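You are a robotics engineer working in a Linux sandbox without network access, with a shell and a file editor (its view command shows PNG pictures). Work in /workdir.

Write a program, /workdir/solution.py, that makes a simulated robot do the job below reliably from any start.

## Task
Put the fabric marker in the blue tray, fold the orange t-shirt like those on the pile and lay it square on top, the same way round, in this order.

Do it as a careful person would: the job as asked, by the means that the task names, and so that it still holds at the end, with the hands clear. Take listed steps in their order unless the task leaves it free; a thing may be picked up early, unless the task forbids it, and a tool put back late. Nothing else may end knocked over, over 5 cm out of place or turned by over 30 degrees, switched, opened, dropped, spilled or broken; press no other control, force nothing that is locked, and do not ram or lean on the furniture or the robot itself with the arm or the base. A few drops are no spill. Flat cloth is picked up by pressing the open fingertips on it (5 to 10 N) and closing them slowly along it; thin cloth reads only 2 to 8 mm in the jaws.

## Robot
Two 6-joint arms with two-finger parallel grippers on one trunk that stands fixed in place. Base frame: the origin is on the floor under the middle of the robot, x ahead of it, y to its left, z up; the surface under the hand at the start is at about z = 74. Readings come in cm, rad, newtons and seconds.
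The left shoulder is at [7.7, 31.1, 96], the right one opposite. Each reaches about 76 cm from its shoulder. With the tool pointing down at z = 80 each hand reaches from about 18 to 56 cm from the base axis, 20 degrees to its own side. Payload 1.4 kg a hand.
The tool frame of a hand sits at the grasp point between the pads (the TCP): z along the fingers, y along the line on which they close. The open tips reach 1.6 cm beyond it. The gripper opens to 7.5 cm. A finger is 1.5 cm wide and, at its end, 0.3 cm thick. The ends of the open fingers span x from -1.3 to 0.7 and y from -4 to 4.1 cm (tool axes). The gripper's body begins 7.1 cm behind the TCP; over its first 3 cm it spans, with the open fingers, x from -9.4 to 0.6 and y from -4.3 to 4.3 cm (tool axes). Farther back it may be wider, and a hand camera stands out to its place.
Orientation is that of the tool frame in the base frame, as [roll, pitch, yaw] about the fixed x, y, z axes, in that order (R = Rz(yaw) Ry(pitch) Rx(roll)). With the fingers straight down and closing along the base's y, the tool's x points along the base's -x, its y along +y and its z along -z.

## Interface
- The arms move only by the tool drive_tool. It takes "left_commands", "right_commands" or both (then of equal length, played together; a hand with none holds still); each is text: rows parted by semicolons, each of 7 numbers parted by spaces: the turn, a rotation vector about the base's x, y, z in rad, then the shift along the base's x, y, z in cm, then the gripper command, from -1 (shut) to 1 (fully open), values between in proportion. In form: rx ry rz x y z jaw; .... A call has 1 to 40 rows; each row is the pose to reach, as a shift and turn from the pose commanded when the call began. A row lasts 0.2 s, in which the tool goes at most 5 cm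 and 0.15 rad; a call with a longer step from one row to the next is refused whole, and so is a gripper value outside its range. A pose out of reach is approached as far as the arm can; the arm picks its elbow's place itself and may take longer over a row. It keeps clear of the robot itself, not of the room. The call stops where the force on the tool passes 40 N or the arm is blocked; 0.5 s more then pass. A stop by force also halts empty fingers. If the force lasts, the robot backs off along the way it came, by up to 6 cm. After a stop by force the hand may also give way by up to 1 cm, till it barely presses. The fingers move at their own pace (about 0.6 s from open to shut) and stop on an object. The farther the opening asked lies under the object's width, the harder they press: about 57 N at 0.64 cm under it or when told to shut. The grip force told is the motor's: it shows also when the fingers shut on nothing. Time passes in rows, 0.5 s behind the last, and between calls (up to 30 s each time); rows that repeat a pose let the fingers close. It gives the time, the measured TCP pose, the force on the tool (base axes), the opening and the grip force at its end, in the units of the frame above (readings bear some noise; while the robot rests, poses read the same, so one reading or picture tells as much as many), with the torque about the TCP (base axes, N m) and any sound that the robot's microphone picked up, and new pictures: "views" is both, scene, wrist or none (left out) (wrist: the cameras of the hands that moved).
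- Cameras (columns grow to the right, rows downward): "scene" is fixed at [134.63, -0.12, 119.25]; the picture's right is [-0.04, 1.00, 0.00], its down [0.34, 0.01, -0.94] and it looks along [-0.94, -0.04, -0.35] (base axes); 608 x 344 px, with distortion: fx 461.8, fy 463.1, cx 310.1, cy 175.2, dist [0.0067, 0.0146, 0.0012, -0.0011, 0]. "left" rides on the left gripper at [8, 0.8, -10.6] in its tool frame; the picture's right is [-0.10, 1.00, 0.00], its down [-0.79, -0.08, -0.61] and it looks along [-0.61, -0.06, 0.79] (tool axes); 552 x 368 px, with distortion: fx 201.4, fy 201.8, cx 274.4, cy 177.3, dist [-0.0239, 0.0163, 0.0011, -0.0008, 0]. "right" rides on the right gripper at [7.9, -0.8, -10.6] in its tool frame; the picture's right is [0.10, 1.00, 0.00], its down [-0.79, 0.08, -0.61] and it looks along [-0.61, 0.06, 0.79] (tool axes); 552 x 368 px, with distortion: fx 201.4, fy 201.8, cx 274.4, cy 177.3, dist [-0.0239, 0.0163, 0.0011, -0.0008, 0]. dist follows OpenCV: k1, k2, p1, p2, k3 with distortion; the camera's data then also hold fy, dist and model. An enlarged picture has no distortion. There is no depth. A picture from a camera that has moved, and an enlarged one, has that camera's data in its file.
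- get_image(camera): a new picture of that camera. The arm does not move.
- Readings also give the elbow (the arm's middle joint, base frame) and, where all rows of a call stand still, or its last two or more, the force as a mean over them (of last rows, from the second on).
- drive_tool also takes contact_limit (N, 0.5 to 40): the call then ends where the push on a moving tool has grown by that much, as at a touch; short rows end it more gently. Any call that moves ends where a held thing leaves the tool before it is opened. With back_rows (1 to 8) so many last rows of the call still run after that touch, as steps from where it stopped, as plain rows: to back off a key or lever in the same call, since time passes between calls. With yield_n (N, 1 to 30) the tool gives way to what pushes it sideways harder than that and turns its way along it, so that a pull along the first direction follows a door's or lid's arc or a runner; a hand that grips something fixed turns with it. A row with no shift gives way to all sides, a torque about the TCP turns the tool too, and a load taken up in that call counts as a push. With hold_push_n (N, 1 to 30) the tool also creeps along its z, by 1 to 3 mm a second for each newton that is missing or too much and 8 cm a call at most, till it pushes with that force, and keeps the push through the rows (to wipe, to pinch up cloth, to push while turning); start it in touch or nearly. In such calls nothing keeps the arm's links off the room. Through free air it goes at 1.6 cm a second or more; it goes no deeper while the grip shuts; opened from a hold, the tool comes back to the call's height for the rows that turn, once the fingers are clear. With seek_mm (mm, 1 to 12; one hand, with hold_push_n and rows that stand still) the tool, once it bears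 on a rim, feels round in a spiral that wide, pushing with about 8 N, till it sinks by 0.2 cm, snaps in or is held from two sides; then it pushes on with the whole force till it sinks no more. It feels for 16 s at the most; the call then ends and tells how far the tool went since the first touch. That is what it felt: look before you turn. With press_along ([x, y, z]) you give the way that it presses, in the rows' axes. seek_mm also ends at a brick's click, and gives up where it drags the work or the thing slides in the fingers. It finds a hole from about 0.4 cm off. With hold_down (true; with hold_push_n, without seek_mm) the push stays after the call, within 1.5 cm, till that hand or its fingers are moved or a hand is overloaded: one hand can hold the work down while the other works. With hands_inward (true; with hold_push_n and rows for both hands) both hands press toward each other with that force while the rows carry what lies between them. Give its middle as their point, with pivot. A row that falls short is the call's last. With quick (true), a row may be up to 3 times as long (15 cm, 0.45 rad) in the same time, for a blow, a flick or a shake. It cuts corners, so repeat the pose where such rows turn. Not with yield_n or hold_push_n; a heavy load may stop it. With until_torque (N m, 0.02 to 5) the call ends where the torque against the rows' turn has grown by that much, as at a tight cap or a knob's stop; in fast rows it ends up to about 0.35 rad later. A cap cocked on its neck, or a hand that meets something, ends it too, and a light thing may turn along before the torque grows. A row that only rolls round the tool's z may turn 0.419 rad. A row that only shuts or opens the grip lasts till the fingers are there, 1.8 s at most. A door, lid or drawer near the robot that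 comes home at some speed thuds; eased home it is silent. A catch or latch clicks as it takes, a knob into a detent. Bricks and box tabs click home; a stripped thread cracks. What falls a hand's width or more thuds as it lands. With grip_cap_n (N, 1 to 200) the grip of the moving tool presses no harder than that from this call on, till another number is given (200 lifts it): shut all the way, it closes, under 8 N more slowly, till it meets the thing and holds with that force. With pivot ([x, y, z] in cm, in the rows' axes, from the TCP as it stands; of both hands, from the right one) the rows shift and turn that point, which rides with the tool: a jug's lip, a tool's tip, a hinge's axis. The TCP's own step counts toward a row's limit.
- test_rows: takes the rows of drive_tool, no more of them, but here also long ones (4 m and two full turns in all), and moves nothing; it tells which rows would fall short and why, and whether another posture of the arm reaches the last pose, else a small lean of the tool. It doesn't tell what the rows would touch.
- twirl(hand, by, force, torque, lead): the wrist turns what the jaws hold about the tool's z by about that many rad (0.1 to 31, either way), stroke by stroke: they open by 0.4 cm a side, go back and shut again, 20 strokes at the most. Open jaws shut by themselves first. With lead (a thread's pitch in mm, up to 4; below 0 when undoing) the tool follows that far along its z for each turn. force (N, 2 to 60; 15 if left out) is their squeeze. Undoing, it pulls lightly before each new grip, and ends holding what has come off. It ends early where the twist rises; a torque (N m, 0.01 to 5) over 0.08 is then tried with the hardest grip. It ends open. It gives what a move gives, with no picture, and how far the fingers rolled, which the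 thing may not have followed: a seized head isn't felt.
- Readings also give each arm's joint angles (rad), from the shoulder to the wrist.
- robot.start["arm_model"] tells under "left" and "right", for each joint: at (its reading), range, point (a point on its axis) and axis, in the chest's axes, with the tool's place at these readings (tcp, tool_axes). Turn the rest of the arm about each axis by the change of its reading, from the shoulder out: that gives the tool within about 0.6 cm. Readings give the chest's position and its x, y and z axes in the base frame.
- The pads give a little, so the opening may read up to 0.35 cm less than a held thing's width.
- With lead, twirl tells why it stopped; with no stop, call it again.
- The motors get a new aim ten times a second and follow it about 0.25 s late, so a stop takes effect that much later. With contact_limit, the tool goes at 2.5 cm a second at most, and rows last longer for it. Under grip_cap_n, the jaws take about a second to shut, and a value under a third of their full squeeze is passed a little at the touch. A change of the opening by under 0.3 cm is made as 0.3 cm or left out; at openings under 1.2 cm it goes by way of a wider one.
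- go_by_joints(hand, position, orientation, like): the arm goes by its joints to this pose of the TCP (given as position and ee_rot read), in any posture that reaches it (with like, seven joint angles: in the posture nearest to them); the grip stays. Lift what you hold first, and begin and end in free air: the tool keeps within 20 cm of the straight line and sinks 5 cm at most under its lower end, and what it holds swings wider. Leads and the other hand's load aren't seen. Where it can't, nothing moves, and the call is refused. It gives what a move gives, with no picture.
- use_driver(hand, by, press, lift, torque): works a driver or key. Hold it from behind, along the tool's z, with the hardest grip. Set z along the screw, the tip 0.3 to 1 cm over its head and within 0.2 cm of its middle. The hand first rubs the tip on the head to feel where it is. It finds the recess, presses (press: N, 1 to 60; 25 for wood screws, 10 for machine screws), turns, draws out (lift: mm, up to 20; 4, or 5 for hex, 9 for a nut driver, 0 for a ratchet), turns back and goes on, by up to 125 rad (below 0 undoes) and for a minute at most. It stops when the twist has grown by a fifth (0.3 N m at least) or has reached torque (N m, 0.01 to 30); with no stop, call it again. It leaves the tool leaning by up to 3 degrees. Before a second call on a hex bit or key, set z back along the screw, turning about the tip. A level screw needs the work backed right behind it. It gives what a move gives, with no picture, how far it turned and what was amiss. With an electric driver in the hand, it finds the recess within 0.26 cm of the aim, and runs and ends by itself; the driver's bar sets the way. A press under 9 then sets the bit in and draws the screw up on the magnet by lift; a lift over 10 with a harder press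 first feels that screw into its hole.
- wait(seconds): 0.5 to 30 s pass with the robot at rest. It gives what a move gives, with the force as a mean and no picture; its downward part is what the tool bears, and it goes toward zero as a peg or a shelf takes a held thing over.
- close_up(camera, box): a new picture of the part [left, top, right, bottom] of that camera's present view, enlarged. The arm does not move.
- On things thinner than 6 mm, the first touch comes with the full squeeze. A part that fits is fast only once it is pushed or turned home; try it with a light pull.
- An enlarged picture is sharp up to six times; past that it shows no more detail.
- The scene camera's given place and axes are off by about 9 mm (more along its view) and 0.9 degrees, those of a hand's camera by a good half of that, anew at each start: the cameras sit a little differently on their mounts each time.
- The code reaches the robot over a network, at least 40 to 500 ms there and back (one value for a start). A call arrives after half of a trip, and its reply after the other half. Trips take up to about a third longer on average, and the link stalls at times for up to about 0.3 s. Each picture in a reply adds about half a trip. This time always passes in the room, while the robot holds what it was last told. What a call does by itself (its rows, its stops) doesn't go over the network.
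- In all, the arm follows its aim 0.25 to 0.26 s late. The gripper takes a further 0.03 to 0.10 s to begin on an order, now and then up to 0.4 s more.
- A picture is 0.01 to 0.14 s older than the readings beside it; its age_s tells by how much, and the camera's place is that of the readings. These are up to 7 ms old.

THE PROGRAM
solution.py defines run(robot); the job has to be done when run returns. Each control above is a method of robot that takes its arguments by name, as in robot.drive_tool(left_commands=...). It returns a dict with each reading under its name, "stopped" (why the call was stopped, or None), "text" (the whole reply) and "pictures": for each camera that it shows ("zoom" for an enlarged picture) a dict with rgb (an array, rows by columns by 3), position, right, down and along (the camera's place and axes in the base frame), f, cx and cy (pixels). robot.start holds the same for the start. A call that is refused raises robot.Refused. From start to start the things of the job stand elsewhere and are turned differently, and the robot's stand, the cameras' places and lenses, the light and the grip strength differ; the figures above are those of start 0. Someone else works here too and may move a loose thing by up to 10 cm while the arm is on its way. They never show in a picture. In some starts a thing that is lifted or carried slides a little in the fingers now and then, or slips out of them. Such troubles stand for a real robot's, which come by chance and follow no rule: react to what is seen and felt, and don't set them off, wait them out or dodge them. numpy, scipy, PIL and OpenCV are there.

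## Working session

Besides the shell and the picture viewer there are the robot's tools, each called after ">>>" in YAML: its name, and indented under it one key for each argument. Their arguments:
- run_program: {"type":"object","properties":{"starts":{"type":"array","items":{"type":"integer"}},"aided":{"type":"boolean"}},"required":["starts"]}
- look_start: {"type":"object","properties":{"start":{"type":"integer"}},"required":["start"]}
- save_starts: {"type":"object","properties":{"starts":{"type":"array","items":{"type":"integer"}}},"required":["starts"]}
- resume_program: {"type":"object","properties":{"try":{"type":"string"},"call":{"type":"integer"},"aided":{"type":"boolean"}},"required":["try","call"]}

Start 0 reads:
t: 0.0
left_position: [26.71, 46.07, 99.91]
left_ee_rot: [3.124, -0.009, -3.137]
left_force: [0.8, -0.1, 0.0]
left_torque: [0.01, 0.03, 0.0]
left_grip_width: 7.49
left_grasp_force: 0.0
left_joint angles: [-0.559, 0.099, 0.0, 1.649, 1.393, 1.59, -0.553]
left_elbow: [9.9, 32.4, 122.29]
right_position: [30.11, -14.37, 98.37]
right_ee_rot: [3.126, 0.003, -3.141]
right_force: [0.5, -0.1, 0.3]
right_torque: [-0.01, 0.02, 0.0]
right_grip_width: 7.49
right_grasp_force: 0.1
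right_joint angles: [0.496, 0.192, 0.0, 1.599, 1.34, 1.559, 0.496]
right_elbow: [12.19, -26.61, 121.9]
chest position: [0.0, 0.0, 96.01]
chest axes: [[1.0, 0.0, 0.0], [0.0, 1.0, 0.0], [0.0, 0.0, 1.0]]
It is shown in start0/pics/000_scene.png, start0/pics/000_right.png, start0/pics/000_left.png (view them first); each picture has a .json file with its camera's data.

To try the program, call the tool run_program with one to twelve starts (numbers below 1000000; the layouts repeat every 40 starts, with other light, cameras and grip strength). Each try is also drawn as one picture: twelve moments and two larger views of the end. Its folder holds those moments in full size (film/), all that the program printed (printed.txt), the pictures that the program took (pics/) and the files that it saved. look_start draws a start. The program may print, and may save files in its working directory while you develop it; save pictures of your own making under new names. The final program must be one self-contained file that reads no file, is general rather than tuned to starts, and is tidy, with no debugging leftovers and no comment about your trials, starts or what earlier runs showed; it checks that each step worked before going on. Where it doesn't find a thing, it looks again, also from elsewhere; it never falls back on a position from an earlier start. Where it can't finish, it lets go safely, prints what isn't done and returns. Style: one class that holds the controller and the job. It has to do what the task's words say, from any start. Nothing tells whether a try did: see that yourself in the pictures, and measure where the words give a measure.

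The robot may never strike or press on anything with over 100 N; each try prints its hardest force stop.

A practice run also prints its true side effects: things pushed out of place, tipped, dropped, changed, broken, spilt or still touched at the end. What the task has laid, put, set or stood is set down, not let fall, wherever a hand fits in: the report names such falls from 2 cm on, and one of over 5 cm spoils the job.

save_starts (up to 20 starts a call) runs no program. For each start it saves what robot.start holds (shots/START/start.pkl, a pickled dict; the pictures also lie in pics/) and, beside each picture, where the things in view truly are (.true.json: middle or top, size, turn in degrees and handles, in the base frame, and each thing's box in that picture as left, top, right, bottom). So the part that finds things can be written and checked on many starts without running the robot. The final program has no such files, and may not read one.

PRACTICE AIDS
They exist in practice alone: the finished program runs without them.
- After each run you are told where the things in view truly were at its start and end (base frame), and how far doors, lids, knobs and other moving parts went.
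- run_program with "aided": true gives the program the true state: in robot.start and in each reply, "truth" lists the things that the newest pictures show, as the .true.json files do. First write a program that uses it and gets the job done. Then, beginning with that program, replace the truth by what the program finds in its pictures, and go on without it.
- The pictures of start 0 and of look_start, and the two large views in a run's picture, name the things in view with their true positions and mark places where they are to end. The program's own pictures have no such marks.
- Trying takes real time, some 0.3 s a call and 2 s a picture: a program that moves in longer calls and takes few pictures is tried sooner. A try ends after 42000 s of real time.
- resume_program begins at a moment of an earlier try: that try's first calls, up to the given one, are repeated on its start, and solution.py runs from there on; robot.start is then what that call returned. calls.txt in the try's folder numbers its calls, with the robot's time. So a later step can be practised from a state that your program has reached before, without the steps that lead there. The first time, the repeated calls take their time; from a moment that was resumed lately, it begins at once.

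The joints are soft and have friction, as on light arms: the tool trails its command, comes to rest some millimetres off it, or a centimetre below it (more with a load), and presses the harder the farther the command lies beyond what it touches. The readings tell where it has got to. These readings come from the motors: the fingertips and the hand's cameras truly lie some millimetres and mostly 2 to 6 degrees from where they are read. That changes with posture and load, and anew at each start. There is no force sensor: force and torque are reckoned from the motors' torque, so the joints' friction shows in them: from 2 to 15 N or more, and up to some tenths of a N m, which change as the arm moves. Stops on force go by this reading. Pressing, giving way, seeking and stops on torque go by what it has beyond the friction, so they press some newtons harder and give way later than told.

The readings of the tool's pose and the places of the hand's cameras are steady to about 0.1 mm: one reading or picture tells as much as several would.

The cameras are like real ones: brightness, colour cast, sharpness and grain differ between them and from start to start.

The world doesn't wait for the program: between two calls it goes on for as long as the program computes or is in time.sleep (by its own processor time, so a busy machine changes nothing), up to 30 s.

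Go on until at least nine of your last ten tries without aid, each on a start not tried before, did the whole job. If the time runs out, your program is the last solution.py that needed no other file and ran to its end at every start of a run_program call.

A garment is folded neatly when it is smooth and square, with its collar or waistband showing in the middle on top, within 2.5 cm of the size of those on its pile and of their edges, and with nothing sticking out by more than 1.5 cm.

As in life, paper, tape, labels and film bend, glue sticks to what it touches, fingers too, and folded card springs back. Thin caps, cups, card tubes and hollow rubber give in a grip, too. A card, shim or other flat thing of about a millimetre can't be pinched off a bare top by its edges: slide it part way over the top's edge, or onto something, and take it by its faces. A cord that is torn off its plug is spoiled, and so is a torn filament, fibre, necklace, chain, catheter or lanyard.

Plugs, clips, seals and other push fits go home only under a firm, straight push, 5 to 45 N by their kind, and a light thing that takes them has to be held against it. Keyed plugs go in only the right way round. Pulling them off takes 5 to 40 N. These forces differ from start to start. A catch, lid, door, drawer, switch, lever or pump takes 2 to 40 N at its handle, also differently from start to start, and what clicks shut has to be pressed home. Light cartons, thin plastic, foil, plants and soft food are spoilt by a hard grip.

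```bash
cd /workdir; ls -laR . | head -50; nproc; free -g; python3 -c "import cv2, numpy, scipy; print(cv2.__version__, numpy.__version__, scipy.__version__)"; cat start0/pics/*.json
```

```text
.:
total 16
drwxr-xr-x  4 agent agent 4096 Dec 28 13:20 .
drwxr-xr-x 22 root  root  4096 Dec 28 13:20 ..
drwxr-xr-x  2 agent agent 4096 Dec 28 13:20 pics
drwxr-xr-x  3 agent agent 4096 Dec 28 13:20 start0

./pics:
total 8
drwxr-xr-x 2 agent agent 4096 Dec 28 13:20 .
drwxr-xr-x 4 agent agent 4096 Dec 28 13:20 ..

./start0:
total 12
drwxr-xr-x 3 agent agent 4096 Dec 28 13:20 .
drwxr-xr-x 4 agent agent 4096 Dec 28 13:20 ..
drwxr-xr-x 2 agent agent 4096 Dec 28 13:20 pics

./start0/pics:
total 904
drwxr-xr-x 2 agent agent   4096 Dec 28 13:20 .
drwxr-xr-x 3 agent agent   4096 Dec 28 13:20 ..
-rw-r--r-- 1 agent agent    274 Jan  1  1970 000_left.json
-rw-r--r-- 1 agent agent 294553 Jan  1  1970 000_left.png
-rw-r--r-- 1 agent agent    276 Jan  1  1970 000_right.json
-rw-r--r-- 1 agent agent 290694 Jan  1  1970 000_right.png
-rw-r--r-- 1 agent agent    275 Jan  1  1970 000_scene.json
-rw-r--r-- 1 agent agent 318426 Jan  1  1970 000_scene.png
2
               total        used        free      shared  buff/cache   available
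Mem:               3           0           3           0           0           3
Swap:              0           0           0
4.12.0 2.3.5 1.16.1
{"position": [18.8, 46.6, 110.64], "right": [0.0921, 0.9956, 0.0173], "down": [0.7922, -0.0838, 0.6044], "along": [0.6033, -0.0419, -0.7964], "f": 201.4, "cx": 274.4, "cy": 177.3, "fy": 201.8, "dist": [-0.0239, 0.0163, 0.0011, -0.0008, 0], "model": "radial", "age_s": 0.046}{"position": [22.14, -15.25, 108.94], "right": [-0.0976, 0.9951, 0.0153], "down": [0.7842, 0.0674, 0.6168], "along": [0.6128, 0.0722, -0.7869], "f": 201.4, "cx": 274.4, "cy": 177.3, "fy": 201.8, "dist": [-0.0239, 0.0163, 0.0011, -0.0008, 0], "model": "radial", "age_s": 0.033}{"position": [134.63, -0.12, 119.25], "right": [-0.0393, 0.9992, 0.0], "down": [0.3449, 0.0135, -0.9386], "along": [-0.9378, -0.0368, -0.3451], "f": 461.8, "cx": 310.1, "cy": 175.2, "fy": 463.1, "dist": [0.0067, 0.0146, 0.0012, -0.0011, 0], "model": "radial", "age_s": 0.052}
```

View /workdir/start0/pics/000_scene.png

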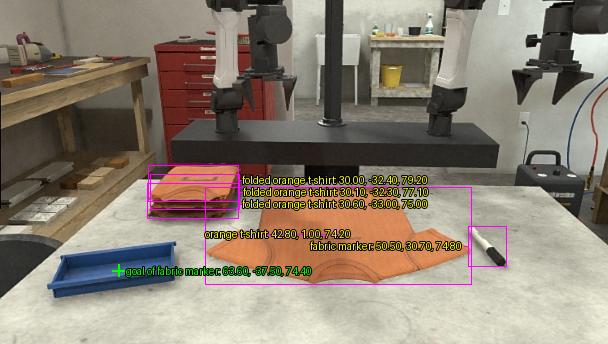

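View /workdir/start0/pics/000_right.png

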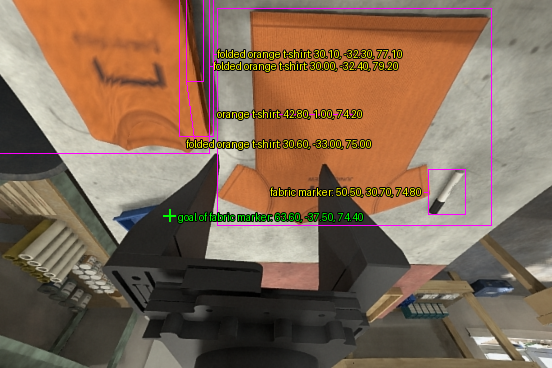

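View /workdir/start0/pics/000_left.png

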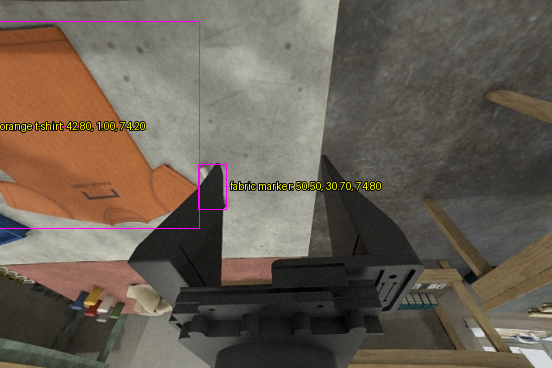

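>>> save_starts:
  starts: [0,1,2,3,4,5,6,7,8,9,10,11,12,13,14,15,16,17,18,19]

```text
shots/0: start.pkl, pics/000_scene.true.json, pics/000_right.true.json, pics/000_left.true.json
shots/1: start.pkl, pics/000_scene.true.json, pics/000_right.true.json, pics/000_left.true.json
shots/2: start.pkl, pics/000_scene.true.json, pics/000_right.true.json, pics/000_left.true.json
shots/3: start.pkl, pics/000_scene.true.json, pics/000_right.true.json, pics/000_left.true.json
shots/4: start.pkl, pics/000_scene.true.json, pics/000_right.true.json, pics/000_left.true.json
shots/5: start.pkl, pics/000_scene.true.json, pics/000_right.true.json, pics/000_left.true.json
shots/6: start.pkl, pics/000_scene.true.json, pics/000_right.true.json, pics/000_left.true.json
shots/7: start.pkl, pics/000_scene.true.json, pics/000_right.true.json, pics/000_left.true.json
shots/8: start.pkl, pics/000_scene.true.json, pics/000_right.true.json, pics/000_left.true.json
shots/9: start.pkl, pics/000_scene.true.json, pics/000_right.true.json, pics/000_left.true.json
shots/10: start.pkl, pics/000_scene.true.json, pics/000_right.true.json, pics/000_left.true.json
shots/11: start.pkl, pics/000_scene.true.json, pics/000_right.true.json, pics/000_left.true.json
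shots/12: start.pkl, pics/000_scene.true.json, pics/000_right.true.json, pics/000_left.true.json
shots/13: start.pkl, pics/000_scene.true.json, pics/000_right.true.json, pics/000_left.true.json
shots/14: start.pkl, pics/000_scene.true.json, pics/000_right.true.json, pics/000_left.true.json
shots/15: start.pkl, pics/000_scene.true.json, pics/000_right.true.json, pics/000_left.true.json
shots/16: start.pkl, pics/000_scene.true.json, pics/000_right.true.json, pics/000_left.true.json
shots/17: start.pkl, pics/000_scene.true.json, pics/000_right.true.json, pics/000_left.true.json
shots/18: start.pkl, pics/000_scene.true.json, pics/000_right.true.json, pics/000_left.true.json
shots/19: start.pkl, pics/000_scene.true.json, pics/000_right.true.json, pics/000_left.true.json
```

>>> look_start:
  start: 1

```text
t: 0.0
left_position: [30.73, 13.57, 95.27]
left_ee_rot: [3.138, 0.014, 3.138]
left_force: [-0.3, -0.5, 0.2]
left_torque: [0.02, -0.01, -0.02]
left_grip_width: 7.49
left_grasp_force: 0.0
left_joint angles: [0.52, 0.232, 0.0, 1.67, 1.227, 1.581, 0.515]
left_elbow: [12.98, 25.99, 121.71]
right_position: [30.76, -13.13, 95.26]
right_ee_rot: [3.128, 0.005, 3.142]
right_force: [-0.5, -0.6, -0.5]
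right_torque: [0.01, -0.02, -0.02]
right_grip_width: 7.49
right_grasp_force: 0.2
right_joint angles: [0.52, 0.241, 0.0, 1.663, 1.227, 1.562, 0.52]
right_elbow: [13.2, -25.92, 121.59]
chest position: [0.0, 0.0, 95.99]
chest axes: [[1.0, 0.0, 0.0], [0.0, 1.0, 0.0], [0.0, 0.0, 1.0]]
pictures: runs/002_start1/pics/000_scene.png, runs/002_start1/pics/000_right.png, runs/002_start1/pics/000_left.png
```

```bash
cd /workdir; ls shots/0 shots/0/pics; cat shots/0/pics/000_scene.true.json; echo; python3 -c "
import pickle
d=pickle.load(open('shots/0/start.pkl','rb'))
for k,v in d.items():
    if k=='pictures':
        for c,p in v.items():
            print(c,{a:(b if a!='rgb' else b.shape) for a,b in p.items()})
    else: print(k,repr(v))
"
```

```text
shots/0:
pics
start.pkl

shots/0/pics:
000_left.json
000_left.png
000_left.true.json
000_right.json
000_right.png
000_right.true.json
000_scene.json
000_scene.png
000_scene.true.json
{"time_s": 0.0, "things": [{"name": "fabric marker", "centre": [50.5, 30.7, 74.8], "size": [13.6, 2.0, 1.7], "yaw": 8.0, "tilt": 0, "foot_top_z": [74.0, 75.7], "box": [468, 226, 506, 266]}, {"name": "blue tray", "top": [63.6, -37.5, 74.4], "size": [17.0, 7.0], "yaw": -72.0}, {"name": "orange t-shirt", "centre": [42.8, 1.0, 74.2], "corners": [[52.5, 27.0, 74.3], [18.5, 16.0, 74.2], [20.9, -17.2, 74.2], [56.0, -23.3, 74.3]], "top_z": 74.8, "own_corners": [[18.5, 16.0, 74.2], [20.9, -17.2, 74.2], [56.0, -23.3, 74.3], [52.5, 27.0, 74.3]], "lies_open": 1.0, "neck": [63.1, 2.5, 74.2], "box": [205, 187, 471, 284]}, {"name": "folded orange t-shirt", "centre": [30.0, -32.4, 79.2], "size": [18.9, 22.9, 2.1], "yaw": -89.0, "tilt": 0, "foot_top_z": [78.2, 80.2], "box": [148, 165, 238, 201]}, {"name": "folded orange t-shirt", "centre": [30.1, -32.3, 77.1], "size":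 [18.9, 22.9, 2.1], "yaw": -88.0, "tilt": 0, "foot_top_z": [75.8, 78.3], "box": [150, 174, 239, 209]}, {"name": "folded orange t-shirt", "centre": [30.6, -33.0, 75.0], "size": [18.9, 22.9, 2.1], "yaw": -90.0, "tilt": 0, "foot_top_z": [73.8, 76.2], "box": [147, 183, 238, 218]}]}
stopped None
text 't: 0.0\nleft_position: [26.71, 46.07, 99.91]\nleft_ee_rot: [3.124, -0.009, -3.137]\nleft_force: [0.8, -0.1, 0.0]\nleft_torque: [0.01, 0.03, 0.0]\nleft_grip_width: 7.49\nleft_grasp_force: 0.0\nleft_joint angles: [-0.559, 0.099, 0.0, 1.649, 1.393, 1.59, -0.553]\nleft_elbow: [9.9, 32.4, 122.29]\nright_position: [30.11, -14.37, 98.37]\nright_ee_rot: [3.126, 0.003, -3.141]\nright_force: [0.5, -0.1, 0.3]\nright_torque: [-0.01, 0.02, 0.0]\nright_grip_width: 7.49\nright_grasp_force: 0.1\nright_joint angles: [0.496, 0.192, 0.0, 1.599, 1.34, 1.559, 0.496]\nright_elbow: [12.19, -26.61, 121.9]\nchest position: [0.0, 0.0, 96.01]\nchest axes: [[1.0, 0.0, 0.0], [0.0, 1.0, 0.0], [0.0, 0.0, 1.0]]'
t 0.0
left_position [26.71, 46.07, 99.91]
left_ee_rot [3.124, -0.009, -3.137]
left_force [0.8, -0.1, 0.0]
left_torque [0.01, 0.03, 0.0]
left_grip_width 7.49
left_grasp_force 0.0
left_joint angles [-0.559, 0.099, 0.0, 1.649, 1.393, 1.59, -0.553]
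left_elbow [9.9, 32.4, 122.29]
right_position [30.11, -14.37, 98.37]
right_ee_rot [3.126, 0.003, -3.141]
right_force [0.5, -0.1, 0.3]
right_torque [-0.01, 0.02, 0.0]
right_grip_width 7.49
right_grasp_force 0.1
right_joint angles [0.496, 0.192, 0.0, 1.599, 1.34, 1.559, 0.496]
right_elbow [12.19, -26.61, 121.9]
chest position [0.0, 0.0, 96.01]
chest axes [[1.0, 0.0, 0.0], [0.0, 1.0, 0.0], [0.0, 0.0, 1.0]]
scene {'position': array([ 1.3463e+02, -1.2000e-01,  1.1925e+02]), 'right': array([-0.0393,  0.9992,  0.    ]), 'down': array([ 0.3449,  0.0135, -0.9386]), 'along': array([-0.9378, -0.0368, -0.3451]), 'f': 461.8, 'cx': 310.1, 'cy': 175.2, 'fy': 463.1, 'dist': array([ 0.0067,  0.0146,  0.0012, -0.0011,  0.    ]), 'model': 'radial', 'age_s': 0.052, 'rgb': (344, 608, 3)}
right {'position': array([ 22.14, -15.25, 108.94]), 'right': array([-0.0976,  0.9951,  0.0153]), 'down': array([0.7842, 0.0674, 0.6168]), 'along': array([ 0.6128,  0.0722, -0.7869]), 'f': 201.4, 'cx': 274.4, 'cy': 177.3, 'fy': 201.8, 'dist': array([-0.0239,  0.0163,  0.0011, -0.0008,  0.    ]), 'model': 'radial', 'age_s': 0.033, 'rgb': (368, 552, 3)}
left {'position': array([ 18.8 ,  46.6 , 110.64]), 'right': array([0.0921, 0.9956, 0.0173]), 'down': array([ 0.7922, -0.0838,  0.6044]), 'along': array([ 0.6033, -0.0419, -0.7964]), 'f': 201.4, 'cx': 274.4, 'cy': 177.3, 'fy': 201.8, 'dist': array([-0.0239,  0.0163,  0.0011, -0.0008,  0.    ]), 'model': 'radial', 'age_s': 0.046, 'rgb': (368, 552, 3)}
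arm_model {'left': {'at': [-0.5592, 0.09879, 0.0, 1.64864, 1.3926, 1.59069, -0.55344], 'range': [[-2.58309, 3.01942], [-1.53589, 2.05949], [0.0, 0.0], [0.03491, 3.05433], [-1.53589, 1.53589], [0.03491, 3.10669], [-2.05949, 2.05949]], 'point': [[6.0, 30.0, -4.09], [7.7, 31.06, 0.0], [7.7, 31.06, 0.0], [9.9, 32.44, 26.27], [31.24, 45.79, 27.87], [34.6, 47.9, 20.48], [31.22, 45.86, 16.94]], 'axis': [[0.0, 0.0, -1.0], [-0.5304, 0.8477, 0.0], [0.0, 0.0, 0.0], [-0.5304, 0.8477, 0.0], [-0.5304, 0.8477, 0.0], [0.8477, 0.5304, 0.0016], [0.0092, -0.0178, 0.9998]], 'slides': [False, False, False, False, False, False, False], 'tcp': [26.7, 46.07, 3.89], 'tool_axes': [[-0.9999, -0.0057, 0.0091], [-0.0056, 0.9998, 0.0178], [-0.0092, 0.0178, -0.9998]]}, 'right': {'at': [0.4955, 0.19234, 0.0, 1.59942, 1.33989, 1.55893, 0.49498], 'range': [[-2.58309, 3.01942], [-1.53589, 2.05949], [0.0, 0.0], [0.03491, 3.05433], [-1.53589, 1.53589], [0.03491, 3.10669], [-2.05949, 2.05949]], 'point': [[6.0, -30.0, -4.09], [7.76, -29.05, 0.0], [7.76, -29.05, 0.0], [12.2, -26.65, 25.91], [34.38, -14.66, 26.4], [37.93, -12.75, 19.04], [34.46, -14.57, 15.47]], 'axis': [[0.0, 0.0, 1.0], [-0.4754, 0.8798, 0.0], [0.0, 0.0, 0.0], [-0.4754, 0.8798, 0.0], [-0.4754, 0.8798, 0.0], [-0.8797, -0.4754, -0.01], [0.0032, 0.0151, -0.9999]], 'slides': [False, False, False, False, False, False, False], 'tcp': [30.1, -14.38, 2.36], 'tool_axes': [[-1.0, -0.0005, -0.0032], [-0.0006, 0.9999, 0.0151], [0.0032, 0.0151, -0.9999]]}}
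```

>>> save_starts:
  starts: [20,21,22,23,24,25,26,27,28,29,30,31,32,33,34,35,36,37,38,39]

```text
shots/20: start.pkl, pics/000_scene.true.json, pics/000_right.true.json, pics/000_left.true.json
shots/21: start.pkl, pics/000_scene.true.json, pics/000_right.true.json, pics/000_left.true.json
shots/22: start.pkl, pics/000_scene.true.json, pics/000_right.true.json, pics/000_left.true.json
shots/23: start.pkl, pics/000_scene.true.json, pics/000_right.true.json, pics/000_left.true.json
shots/24: start.pkl, pics/000_scene.true.json, pics/000_right.true.json, pics/000_left.true.json
shots/25: start.pkl, pics/000_scene.true.json, pics/000_right.true.json, pics/000_left.true.json
shots/26: start.pkl, pics/000_scene.true.json, pics/000_right.true.json, pics/000_left.true.json
shots/27: start.pkl, pics/000_scene.true.json, pics/000_right.true.json, pics/000_left.true.json
shots/28: start.pkl, pics/000_scene.true.json, pics/000_right.true.json, pics/000_left.true.json
shots/29: start.pkl, pics/000_scene.true.json, pics/000_right.true.json, pics/000_left.true.json
shots/30: start.pkl, pics/000_scene.true.json, pics/000_right.true.json, pics/000_left.true.json
shots/31: start.pkl, pics/000_scene.true.json, pics/000_right.true.json, pics/000_left.true.json
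shots/32: start.pkl, pics/000_scene.true.json, pics/000_right.true.json, pics/000_left.true.json
shots/33: start.pkl, pics/000_scene.true.json, pics/000_right.true.json, pics/000_left.true.json
shots/34: start.pkl, pics/000_scene.true.json, pics/000_right.true.json, pics/000_left.true.json
shots/35: start.pkl, pics/000_scene.true.json, pics/000_right.true.json, pics/000_left.true.json
shots/36: start.pkl, pics/000_scene.true.json, pics/000_right.true.json, pics/000_left.true.json
shots/37: start.pkl, pics/000_scene.true.json, pics/000_right.true.json, pics/000_left.true.json
shots/38: start.pkl, pics/000_scene.true.json, pics/000_right.true.json, pics/000_left.true.json
shots/39: start.pkl, pics/000_scene.true.json, pics/000_right.true.json, pics/000_left.true.json
```

```bash
cd /workdir; python3 -c "
import json,pickle,cv2,numpy as np
for s in range(40):
    T={}
    for c in ['scene','left','right']:
        for t in json.load(open(f'shots/{s}/pics/000_{c}.true.json'))['things']:
            T[(t['name'],str(t.get('centre')))]=t
    print('==',s)
    o=''
    for k,t in T.items():
        if t['name']=='orange t-shirt': print('  shirt',t['centre'],[c[:2] for c in t['own_corners']],t['neck'],t['top_z'])
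        elif t['name']=='blue tray': o+=' tray %s %s %s'%(t['top'],t['size'],t['yaw'])
        elif t['name'].startswith('folded'): o+=' P %s %s %s'%(t['centre'],t['size'],t['yaw'])
        else: print('  ',t['name'],t.get('centre'),t.get('size'),t.get('yaw'))
    print('  ',o)
ims=[cv2.imread(f'shots/{s}/pics/000_scene.png') for s in range(40)]
for k in range(4):
    sub=ims[k*12:(k+1)*12]
    while len(sub)%3: sub.append(np.zeros_like(ims[0]))
    cv2.imwrite(f'pics/sheet{k}.png',np.vstack([np.hstack(sub[i:i+3]) for i in range(0,len(sub),3)]))
"
```

```text
== 0
   fabric marker [50.5, 30.7, 74.8] [13.6, 2.0, 1.7] 8.0
  shirt [42.8, 1.0, 74.2] [[18.5, 16.0], [20.9, -17.2], [56.0, -23.3], [52.5, 27.0]] [63.1, 2.5, 74.2] 74.8
    tray [63.6, -37.5, 74.4] [17.0, 7.0] -72.0 P [30.0, -32.4, 79.2] [18.9, 22.9, 2.1] -89.0 P [30.1, -32.3, 77.1] [18.9, 22.9, 2.1] -88.0 P [30.6, -33.0, 75.0] [18.9, 22.9, 2.1] -90.0
== 1
   fabric marker [49.9, 38.8, 74.8] [13.6, 2.0, 1.7] -33.0
  shirt [42.8, 1.0, 74.2] [[18.5, 16.0], [20.9, -17.2], [56.0, -23.3], [52.5, 27.0]] [63.1, 2.5, 74.2] 74.8Traceback (most recent call last):
  File "<string>", line 12, in <module>
    elif t['name']=='blue tray': o+=' tray %s %s %s'%(t['top'],t['size'],t['yaw'])
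                                                      ~^^^^^^^
KeyError: 'top'
```

View /workdir/pics/sheet0.png

```text
The path /workdir/pics/sheet0.png does not exist. Please provide a valid path.
```

```bash
cd /workdir; cat shots/1/pics/000_scene.true.json; echo; python3 -c "
import json,pickle,cv2,numpy as np
for s in range(40):
    T={}
    for c in ['scene','left','right']:
        for t in json.load(open(f'shots/{s}/pics/000_{c}.true.json'))['things']:
            T[(t['name'],str(t.get('centre')))]=t
    o='';p=''
    for k,t in T.items():
        if t['name']=='orange t-shirt': o+=' shirt %s %s'%([c[:2] for c in t['own_corners']],t['neck'])
        elif t['name'].startswith('folded'): 
            if not p: p=' P %s %s %s'%(t['centre'],t['size'],t['yaw'])
            else: p+='+'
        else: o+=' | %s %s %s %s'%(t['name'],t.get('centre',t.get('top')),t.get('size'),t.get('yaw'))
    print(s,(o+p).replace(', ',','))
ims=[cv2.imread(f'shots/{s}/pics/000_scene.png') for s in range(40)]
for k in range(4):
    sub=ims[k*12:(k+1)*12]
    while len(sub)%3: sub.append(np.zeros_like(ims[0]))
    cv2.imwrite(f'pics/sheet{k}.png',np.vstack([np.hstack(sub[i:i+3]) for i in range(0,len(sub),3)]))
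"
```

```text
{"time_s": 0.0, "things": [{"name": "fabric marker", "centre": [49.9, 38.8, 74.8], "size": [13.6, 2.0, 1.7], "yaw": -33.0, "tilt": 0, "foot_top_z": [74.0, 75.7], "box": [462, 173, 483, 201]}, {"name": "blue tray", "top": [62.7, -36.3, 74.4], "size": [17.0, 7.0], "yaw": -77.0}, {"name": "orange t-shirt", "centre": [42.8, 1.0, 74.2], "corners": [[52.5, 27.0, 74.3], [18.5, 16.0, 74.2], [20.9, -17.2, 74.2], [56.0, -23.3, 74.3]], "top_z": 74.8, "own_corners": [[18.5, 16.0, 74.2], [20.9, -17.2, 74.2], [56.0, -23.3, 74.3], [52.5, 27.0, 74.3]], "lies_open": 1.0, "neck": [63.1, 2.5, 74.2], "box": [215, 162, 444, 273]}, {"name": "folded orange t-shirt", "centre": [31.1, -35.8, 79.2], "size": [18.9, 22.9, 2.1], "yaw": -91.0, "tilt": 0, "foot_top_z": [78.2, 80.2], "box": [91, 178, 195, 241]}, {"name": "folded orange t-shirt", "centre": [31.0, -35.8, 77.1], "size": [18.9, 22.9, 2.1], "yaw": -90.0, "tilt": 0, "foot_top_z": [75.8, 78.3], "box": [97, 213, 196, 249]}, {"name": "folded orange t-shirt", "centre": [31.5, -36.6, 75.0], "size": [18.9, 22.9, 2.1], "yaw": -93.0, "tilt": 0, "foot_top_z": [73.8, 76.2], "box": [93, 225, 193, 262]}, {"name": "blue tray", "centre": [62.7, -36.3, 75.5], "size": [20.0, 10.0, 3.0], "yaw": -77.0, "tilt": 0, "foot_top_z": [74.0, 77.0], "box": [95, 266, 251, 352]}]}
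0  | fabric marker [50.5,30.7,74.8] [13.6,2.0,1.7] 8.0 | blue tray [63.6,-37.5,74.4] [17.0,7.0] -72.0 shirt [[18.5,16.0],[20.9,-17.2],[56.0,-23.3],[52.5,27.0]] [63.1,2.5,74.2] P [30.0,-32.4,79.2] [18.9,22.9,2.1] -89.0++
1  | fabric marker [49.9,38.8,74.8] [13.6,2.0,1.7] -33.0 | blue tray [62.7,-36.3,74.4] [17.0,7.0] -77.0 shirt [[18.5,16.0],[20.9,-17.2],[56.0,-23.3],[52.5,27.0]] [63.1,2.5,74.2] | blue tray [62.7,-36.3,75.5] [20.0,10.0,3.0] -77.0 P [31.1,-35.8,79.2] [18.9,22.9,2.1] -91.0++
2  | fabric marker [55.5,35.6,74.8] [13.6,2.0,1.7] -27.0 | blue tray [64.5,-37.2,74.4] [17.0,7.0] -93.0 shirt [[18.5,16.0],[20.9,-17.2],[56.0,-23.3],[52.5,27.0]] [63.1,2.5,74.2] P [31.5,-37.2,79.2] [18.9,22.9,2.1] -84.0++
3  | fabric marker [37.6,32.4,74.8] [13.6,2.0,1.7] 11.0 | blue tray [60.4,-40.7,74.4] [17.0,7.0] -66.0 shirt [[18.5,16.0],[20.9,-17.2],[56.0,-23.3],[52.5,27.0]] [63.1,2.5,74.2] | blue tray [60.4,-40.7,75.5] [20.0,10.0,3.0] -66.0 P [30.8,-32.2,79.2] [18.9,22.9,2.1] -92.0++
4  | fabric marker [40.2,27.3,74.8] [13.6,2.0,1.7] -10.0 | blue tray [61.3,-39.5,74.4] [17.0,7.0] -55.0 shirt [[18.5,16.0],[20.9,-17.2],[56.0,-23.3],[52.5,27.0]] [63.1,2.5,74.2] P [29.1,-36.6,79.2] [18.9,22.9,2.1] -90.0++
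5  | fabric marker [56.3,31.7,74.8] [13.6,2.0,1.7] 10.0 | blue tray [54.4,-35.8,74.4] [17.0,7.0] -96.0 shirt [[18.5,16.0],[20.9,-17.2],[56.0,-23.3],[52.5,27.0]] [63.1,2.5,74.2] P [31.1,-32.0,79.2] [18.9,22.9,2.1] -95.0++
6  | fabric marker [55.0,37.9,74.8] [13.6,2.0,1.7] -49.0 | blue tray [57.6,-39.4,74.4] [17.0,7.0] -72.0 shirt [[18.5,16.0],[20.9,-17.2],[56.0,-23.3],[52.5,27.0]] [63.1,2.5,74.2] | blue tray [57.6,-39.4,75.5] [20.0,10.0,3.0] -72.0 P [31.5,-35.1,79.2] [18.9,22.9,2.1] -85.0++
7  | fabric marker [61.0,31.8,74.8] [13.6,2.0,1.7] -33.0 | blue tray [53.6,-39.7,74.4] [17.0,7.0] -76.0 shirt [[18.5,16.0],[20.9,-17.2],[56.0,-23.3],[52.5,27.0]] [63.1,2.5,74.2] | blue tray [53.6,-39.7,75.5] [20.0,10.0,3.0] -76.0 P [30.1,-36.8,79.2] [18.9,22.9,2.1] -92.0++
8  | fabric marker [53.9,35.7,74.8] [13.6,2.0,1.7] -42.0 | blue tray [55.3,-37.1,74.4] [17.0,7.0] -104.0 shirt [[18.5,16.0],[20.9,-17.2],[56.0,-23.3],[52.5,27.0]] [63.1,2.5,74.2] | blue tray [55.3,-37.1,75.5] [20.0,10.0,3.0] -104.0 P [30.1,-33.3,79.2] [18.9,22.9,2.1] -87.0++
9  | fabric marker [50.4,38.8,74.8] [13.6,2.0,1.7] 4.0 | blue tray [59.5,-38.0,74.4] [17.0,7.0] -80.0 shirt [[18.5,16.0],[20.9,-17.2],[56.0,-23.3],[52.5,27.0]] [63.1,2.5,74.2] | blue tray [59.5,-38.0,75.5] [20.0,10.0,3.0] -80.0 P [31.0,-32.7,79.2] [18.9,22.9,2.1] -87.0++
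10  | fabric marker [48.8,39.6,74.8] [13.6,2.0,1.7] 10.0 | blue tray [57.0,-36.5,74.4] [17.0,7.0] -124.0 shirt [[18.5,16.0],[20.9,-17.2],[56.0,-23.3],[52.5,27.0]] [63.1,2.5,74.2] | blue tray [57.0,-36.5,75.5] [20.0,10.0,3.0] -124.0 P [30.6,-34.4,79.2] [18.9,22.9,2.1] -95.0++
11  | fabric marker [40.9,34.7,74.8] [13.6,2.0,1.7] -9.0 | blue tray [52.5,-34.7,74.4] [17.0,7.0] -92.0 shirt [[18.5,16.0],[20.9,-17.2],[56.0,-23.3],[52.5,27.0]] [63.1,2.5,74.2] | blue tray [52.5,-34.7,75.5] [20.0,10.0,3.0] -92.0 P [31.5,-32.6,79.2] [18.9,22.9,2.1] -95.0++
12  | fabric marker [46.7,37.9,74.8] [13.6,2.0,1.7] -47.0 | blue tray [57.6,-35.8,74.4] [17.0,7.0] -73.0 shirt [[18.5,16.0],[20.9,-17.2],[56.0,-23.3],[52.5,27.0]] [63.1,2.5,74.2] | blue tray [57.6,-35.8,75.5] [20.0,10.0,3.0] -73.0 P [30.1,-30.0,79.2] [18.9,22.9,2.1] -90.0++
13  | fabric marker [50.3,35.1,74.8] [13.6,2.0,1.7] -2.0 | blue tray [66.0,-30.6,74.4] [17.0,7.0] -95.0 shirt [[18.5,16.0],[20.9,-17.2],[56.0,-23.3],[52.5,27.0]] [63.1,2.5,74.2] P [29.9,-31.5,79.2] [18.9,22.9,2.1] -89.0++
14  | fabric marker [44.3,34.3,74.8] [13.6,2.0,1.7] -45.0 | blue tray [58.8,-36.7,74.4] [17.0,7.0] -67.0 shirt [[18.5,16.0],[20.9,-17.2],[56.0,-23.3],[52.5,27.0]] [63.1,2.5,74.2] | blue tray [58.8,-36.7,75.5] [20.0,10.0,3.0] -67.0 P [31.6,-37.1,79.2] [18.9,22.9,2.1] -87.0++
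15  | fabric marker [40.8,28.8,74.8] [13.6,2.0,1.7] 2.0 | blue tray [59.4,-40.0,74.4] [17.0,7.0] -115.0 shirt [[18.5,16.0],[20.9,-17.2],[56.0,-23.3],[52.5,27.0]] [63.1,2.5,74.2] P [31.3,-31.3,79.2] [18.9,22.9,2.1] -85.0++
16  | fabric marker [47.2,36.9,74.8] [13.6,2.0,1.7] -24.0 | blue tray [58.4,-38.3,74.4] [17.0,7.0] -88.0 shirt [[18.5,16.0],[20.9,-17.2],[56.0,-23.3],[52.5,27.0]] [63.1,2.5,74.2] | blue tray [58.4,-38.3,75.5] [20.0,10.0,3.0] -88.0 P [31.0,-35.1,79.2] [18.9,22.9,2.1] -84.0++
17  | fabric marker [61.7,32.9,74.8] [13.6,2.0,1.7] -3.0 | blue tray [52.6,-41.4,74.4] [17.0,7.0] -87.0 shirt [[18.5,16.0],[20.9,-17.2],[56.0,-23.3],[52.5,27.0]] [63.1,2.5,74.2] | blue tray [52.6,-41.4,75.5] [20.0,10.0,3.0] -87.0 P [31.1,-37.2,79.2] [18.9,22.9,2.1] -88.0++
18  | fabric marker [39.5,29.2,74.8] [13.6,2.0,1.7] -51.0 | blue tray [56.6,-39.5,74.4] [17.0,7.0] -100.0 shirt [[18.5,16.0],[20.9,-17.2],[56.0,-23.3],[52.5,27.0]] [63.1,2.5,74.2] | blue tray [56.6,-39.5,75.5] [20.0,10.0,3.0] -100.0 P [31.7,-35.9,79.2] [18.9,22.9,2.1] -85.0++
19  | fabric marker [50.3,37.1,74.8] [13.6,2.0,1.7] -15.0 | blue tray [56.4,-36.2,74.4] [17.0,7.0] -93.0 shirt [[18.5,16.0],[20.9,-17.2],[56.0,-23.3],[52.5,27.0]] [63.1,2.5,74.2] | blue tray [56.4,-36.2,75.5] [20.0,10.0,3.0] -93.0 P [31.1,-32.8,79.2] [18.9,22.9,2.1] -97.0++
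20  | fabric marker [50.1,33.1,74.8] [13.6,2.0,1.7] -30.0 | blue tray [56.2,-38.3,74.4] [17.0,7.0] -68.0 shirt [[18.5,16.0],[20.9,-17.2],[56.0,-23.3],[52.5,27.0]] [63.1,2.5,74.2] | blue tray [56.2,-38.3,75.5] [20.0,10.0,3.0] -68.0 P [31.2,-33.3,79.2] [18.9,22.9,2.1] -95.0++
21  | fabric marker [37.6,26.2,74.8] [13.6,2.0,1.7] 4.0 | blue tray [55.3,-41.2,74.4] [17.0,7.0] -105.0 shirt [[18.5,16.0],[20.9,-17.2],[56.0,-23.3],[52.5,27.0]] [63.1,2.5,74.2] P [30.5,-34.2,79.2] [18.9,22.9,2.1] -92.0++
22  | fabric marker [55.3,36.5,74.8] [13.6,2.0,1.7] 2.0 | blue tray [53.8,-39.1,74.4] [17.0,7.0] -84.0 shirt [[18.5,16.0],[20.9,-17.2],[56.0,-23.3],[52.5,27.0]] [63.1,2.5,74.2] | blue tray [53.8,-39.1,75.5] [20.0,10.0,3.0] -84.0 P [30.8,-30.4,79.2] [18.9,22.9,2.1] -87.0++
23  | fabric marker [56.4,33.1,74.8] [13.6,2.0,1.7] 3.0 | blue tray [54.0,-35.9,74.4] [17.0,7.0] -96.0 shirt [[18.5,16.0],[20.9,-17.2],[56.0,-23.3],[52.5,27.0]] [63.1,2.5,74.2] | blue tray [54.0,-35.9,75.5] [20.0,10.0,3.0] -96.0 P [31.6,-35.3,79.2] [18.9,22.9,2.1] -97.0++
24  | fabric marker [38.5,41.1,74.8] [13.6,2.0,1.7] -1.0 | blue tray [61.9,-35.6,74.4] [17.0,7.0] -92.0 shirt [[18.5,16.0],[20.9,-17.2],[56.0,-23.3],[52.5,27.0]] [63.1,2.5,74.2] P [31.1,-30.5,79.2] [18.9,22.9,2.1] -97.0++
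25  | fabric marker [42.0,38.2,74.8] [13.6,2.0,1.7] -32.0 | blue tray [55.4,-42.4,74.4] [17.0,7.0] -90.0 shirt [[18.5,16.0],[20.9,-17.2],[56.0,-23.3],[52.5,27.0]] [63.1,2.5,74.2] P [31.3,-37.8,79.2] [18.9,22.9,2.1] -91.0++
26  | fabric marker [42.2,35.8,74.8] [13.6,2.0,1.7] -49.0 | blue tray [57.0,-37.2,74.4] [17.0,7.0] -83.0 shirt [[18.5,16.0],[20.9,-17.2],[56.0,-23.3],[52.5,27.0]] [63.1,2.5,74.2] | blue tray [57.0,-37.2,75.5] [20.0,10.0,3.0] -83.0 P [30.5,-37.5,79.2] [18.9,22.9,2.1] -90.0++
27  | fabric marker [38.1,29.2,74.8] [13.6,2.0,1.7] 2.0 | blue tray [58.8,-40.5,74.4] [17.0,7.0] -83.0 shirt [[18.5,16.0],[20.9,-17.2],[56.0,-23.3],[52.5,27.0]] [63.1,2.5,74.2] P [31.0,-34.0,79.2] [18.9,22.9,2.1] -99.0++
28  | fabric marker [54.1,37.0,74.8] [13.6,2.0,1.7] 7.0 | blue tray [59.5,-37.8,74.4] [17.0,7.0] -104.0 shirt [[18.5,16.0],[20.9,-17.2],[56.0,-23.3],[52.5,27.0]] [63.1,2.5,74.2] | blue tray [59.5,-37.8,75.5] [20.0,10.0,3.0] -104.0 P [31.4,-28.8,79.2] [18.9,22.9,2.1] -94.0++
29  | fabric marker [38.3,25.3,74.8] [13.6,2.0,1.7] 0.0 | blue tray [66.2,-30.7,74.4] [17.0,7.0] -101.0 shirt [[18.5,16.0],[20.9,-17.2],[56.0,-23.3],[52.5,27.0]] [63.1,2.5,74.2] P [32.3,-34.1,79.2] [18.9,22.9,2.1] -88.0++
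30  | fabric marker [37.0,30.5,74.8] [13.6,2.0,1.7] -17.0 | blue tray [63.6,-37.1,74.4] [17.0,7.0] -118.0 shirt [[18.5,16.0],[20.9,-17.2],[56.0,-23.3],[52.5,27.0]] [63.1,2.5,74.2] P [31.7,-35.7,79.2] [18.9,22.9,2.1] -86.0++
31  | fabric marker [50.2,36.1,74.8] [13.6,2.0,1.7] -39.0 | blue tray [61.2,-38.5,74.4] [17.0,7.0] -97.0 shirt [[18.5,16.0],[20.9,-17.2],[56.0,-23.3],[52.5,27.0]] [63.1,2.5,74.2] | blue tray [61.2,-38.5,75.5] [20.0,10.0,3.0] -97.0 P [31.6,-37.3,79.2] [18.9,22.9,2.1] -90.0++
32  | fabric marker [36.2,35.9,74.8] [13.6,2.0,1.7] -8.0 | blue tray [56.3,-38.0,74.4] [17.0,7.0] -70.0 shirt [[18.5,16.0],[20.9,-17.2],[56.0,-23.3],[52.5,27.0]] [63.1,2.5,74.2] P [31.7,-28.6,79.2] [18.9,22.9,2.1] -91.0++
33  | fabric marker [40.7,40.6,74.8] [13.6,2.0,1.7] -45.0 | blue tray [61.5,-37.3,74.4] [17.0,7.0] -66.0 shirt [[18.5,16.0],[20.9,-17.2],[56.0,-23.3],[52.5,27.0]] [63.1,2.5,74.2] P [30.3,-30.2,79.2] [18.9,22.9,2.1] -86.0++
34  | fabric marker [36.6,30.1,74.8] [13.6,2.0,1.7] -32.0 | blue tray [60.7,-37.1,74.4] [17.0,7.0] -99.0 shirt [[18.5,16.0],[20.9,-17.2],[56.0,-23.3],[52.5,27.0]] [63.1,2.5,74.2] | blue tray [60.7,-37.1,75.5] [20.0,10.0,3.0] -99.0 P [29.3,-34.7,79.2] [18.9,22.9,2.1] -89.0++
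35  | fabric marker [43.8,38.9,74.8] [13.6,2.0,1.7] 0.0 | blue tray [65.0,-37.4,74.4] [17.0,7.0] -75.0 shirt [[18.5,16.0],[20.9,-17.2],[56.0,-23.3],[52.5,27.0]] [63.1,2.5,74.2] P [31.5,-36.0,79.2] [18.9,22.9,2.1] -90.0++
36  | fabric marker [44.9,39.3,74.8] [13.6,2.0,1.7] -45.0 | blue tray [60.3,-35.8,74.4] [17.0,7.0] -57.0 shirt [[18.5,16.0],[20.9,-17.2],[56.0,-23.3],[52.5,27.0]] [63.1,2.5,74.2] | blue tray [60.3,-35.8,75.5] [20.0,10.0,3.0] -57.0 P [31.5,-30.2,79.2] [18.9,22.9,2.1] -90.0++
37  | fabric marker [40.1,41.7,74.8] [13.6,2.0,1.7] 13.0 | blue tray [64.2,-38.3,74.4] [17.0,7.0] -104.0 shirt [[18.5,16.0],[20.9,-17.2],[56.0,-23.3],[52.5,27.0]] [63.1,2.5,74.2] P [30.9,-36.0,79.2] [18.9,22.9,2.1] -80.0++
38  | fabric marker [46.4,39.8,74.8] [13.6,2.0,1.7] -13.0 | blue tray [59.6,-39.2,74.4] [17.0,7.0] -96.0 shirt [[18.5,16.0],[20.9,-17.2],[56.0,-23.3],[52.5,27.0]] [63.1,2.5,74.2] | blue tray [59.6,-39.2,75.5] [20.0,10.0,3.0] -96.0 P [32.3,-35.6,79.2] [18.9,22.9,2.1] -89.0++
39  | fabric marker [50.0,40.2,74.8] [13.6,2.0,1.7] -5.0 | blue tray [60.0,-40.9,74.4] [17.0,7.0] -75.0 shirt [[18.5,16.0],[20.9,-17.2],[56.0,-23.3],[52.5,27.0]] [63.1,2.5,74.2] P [31.5,-34.6,79.2] [18.9,22.9,2.1] -94.0++
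```

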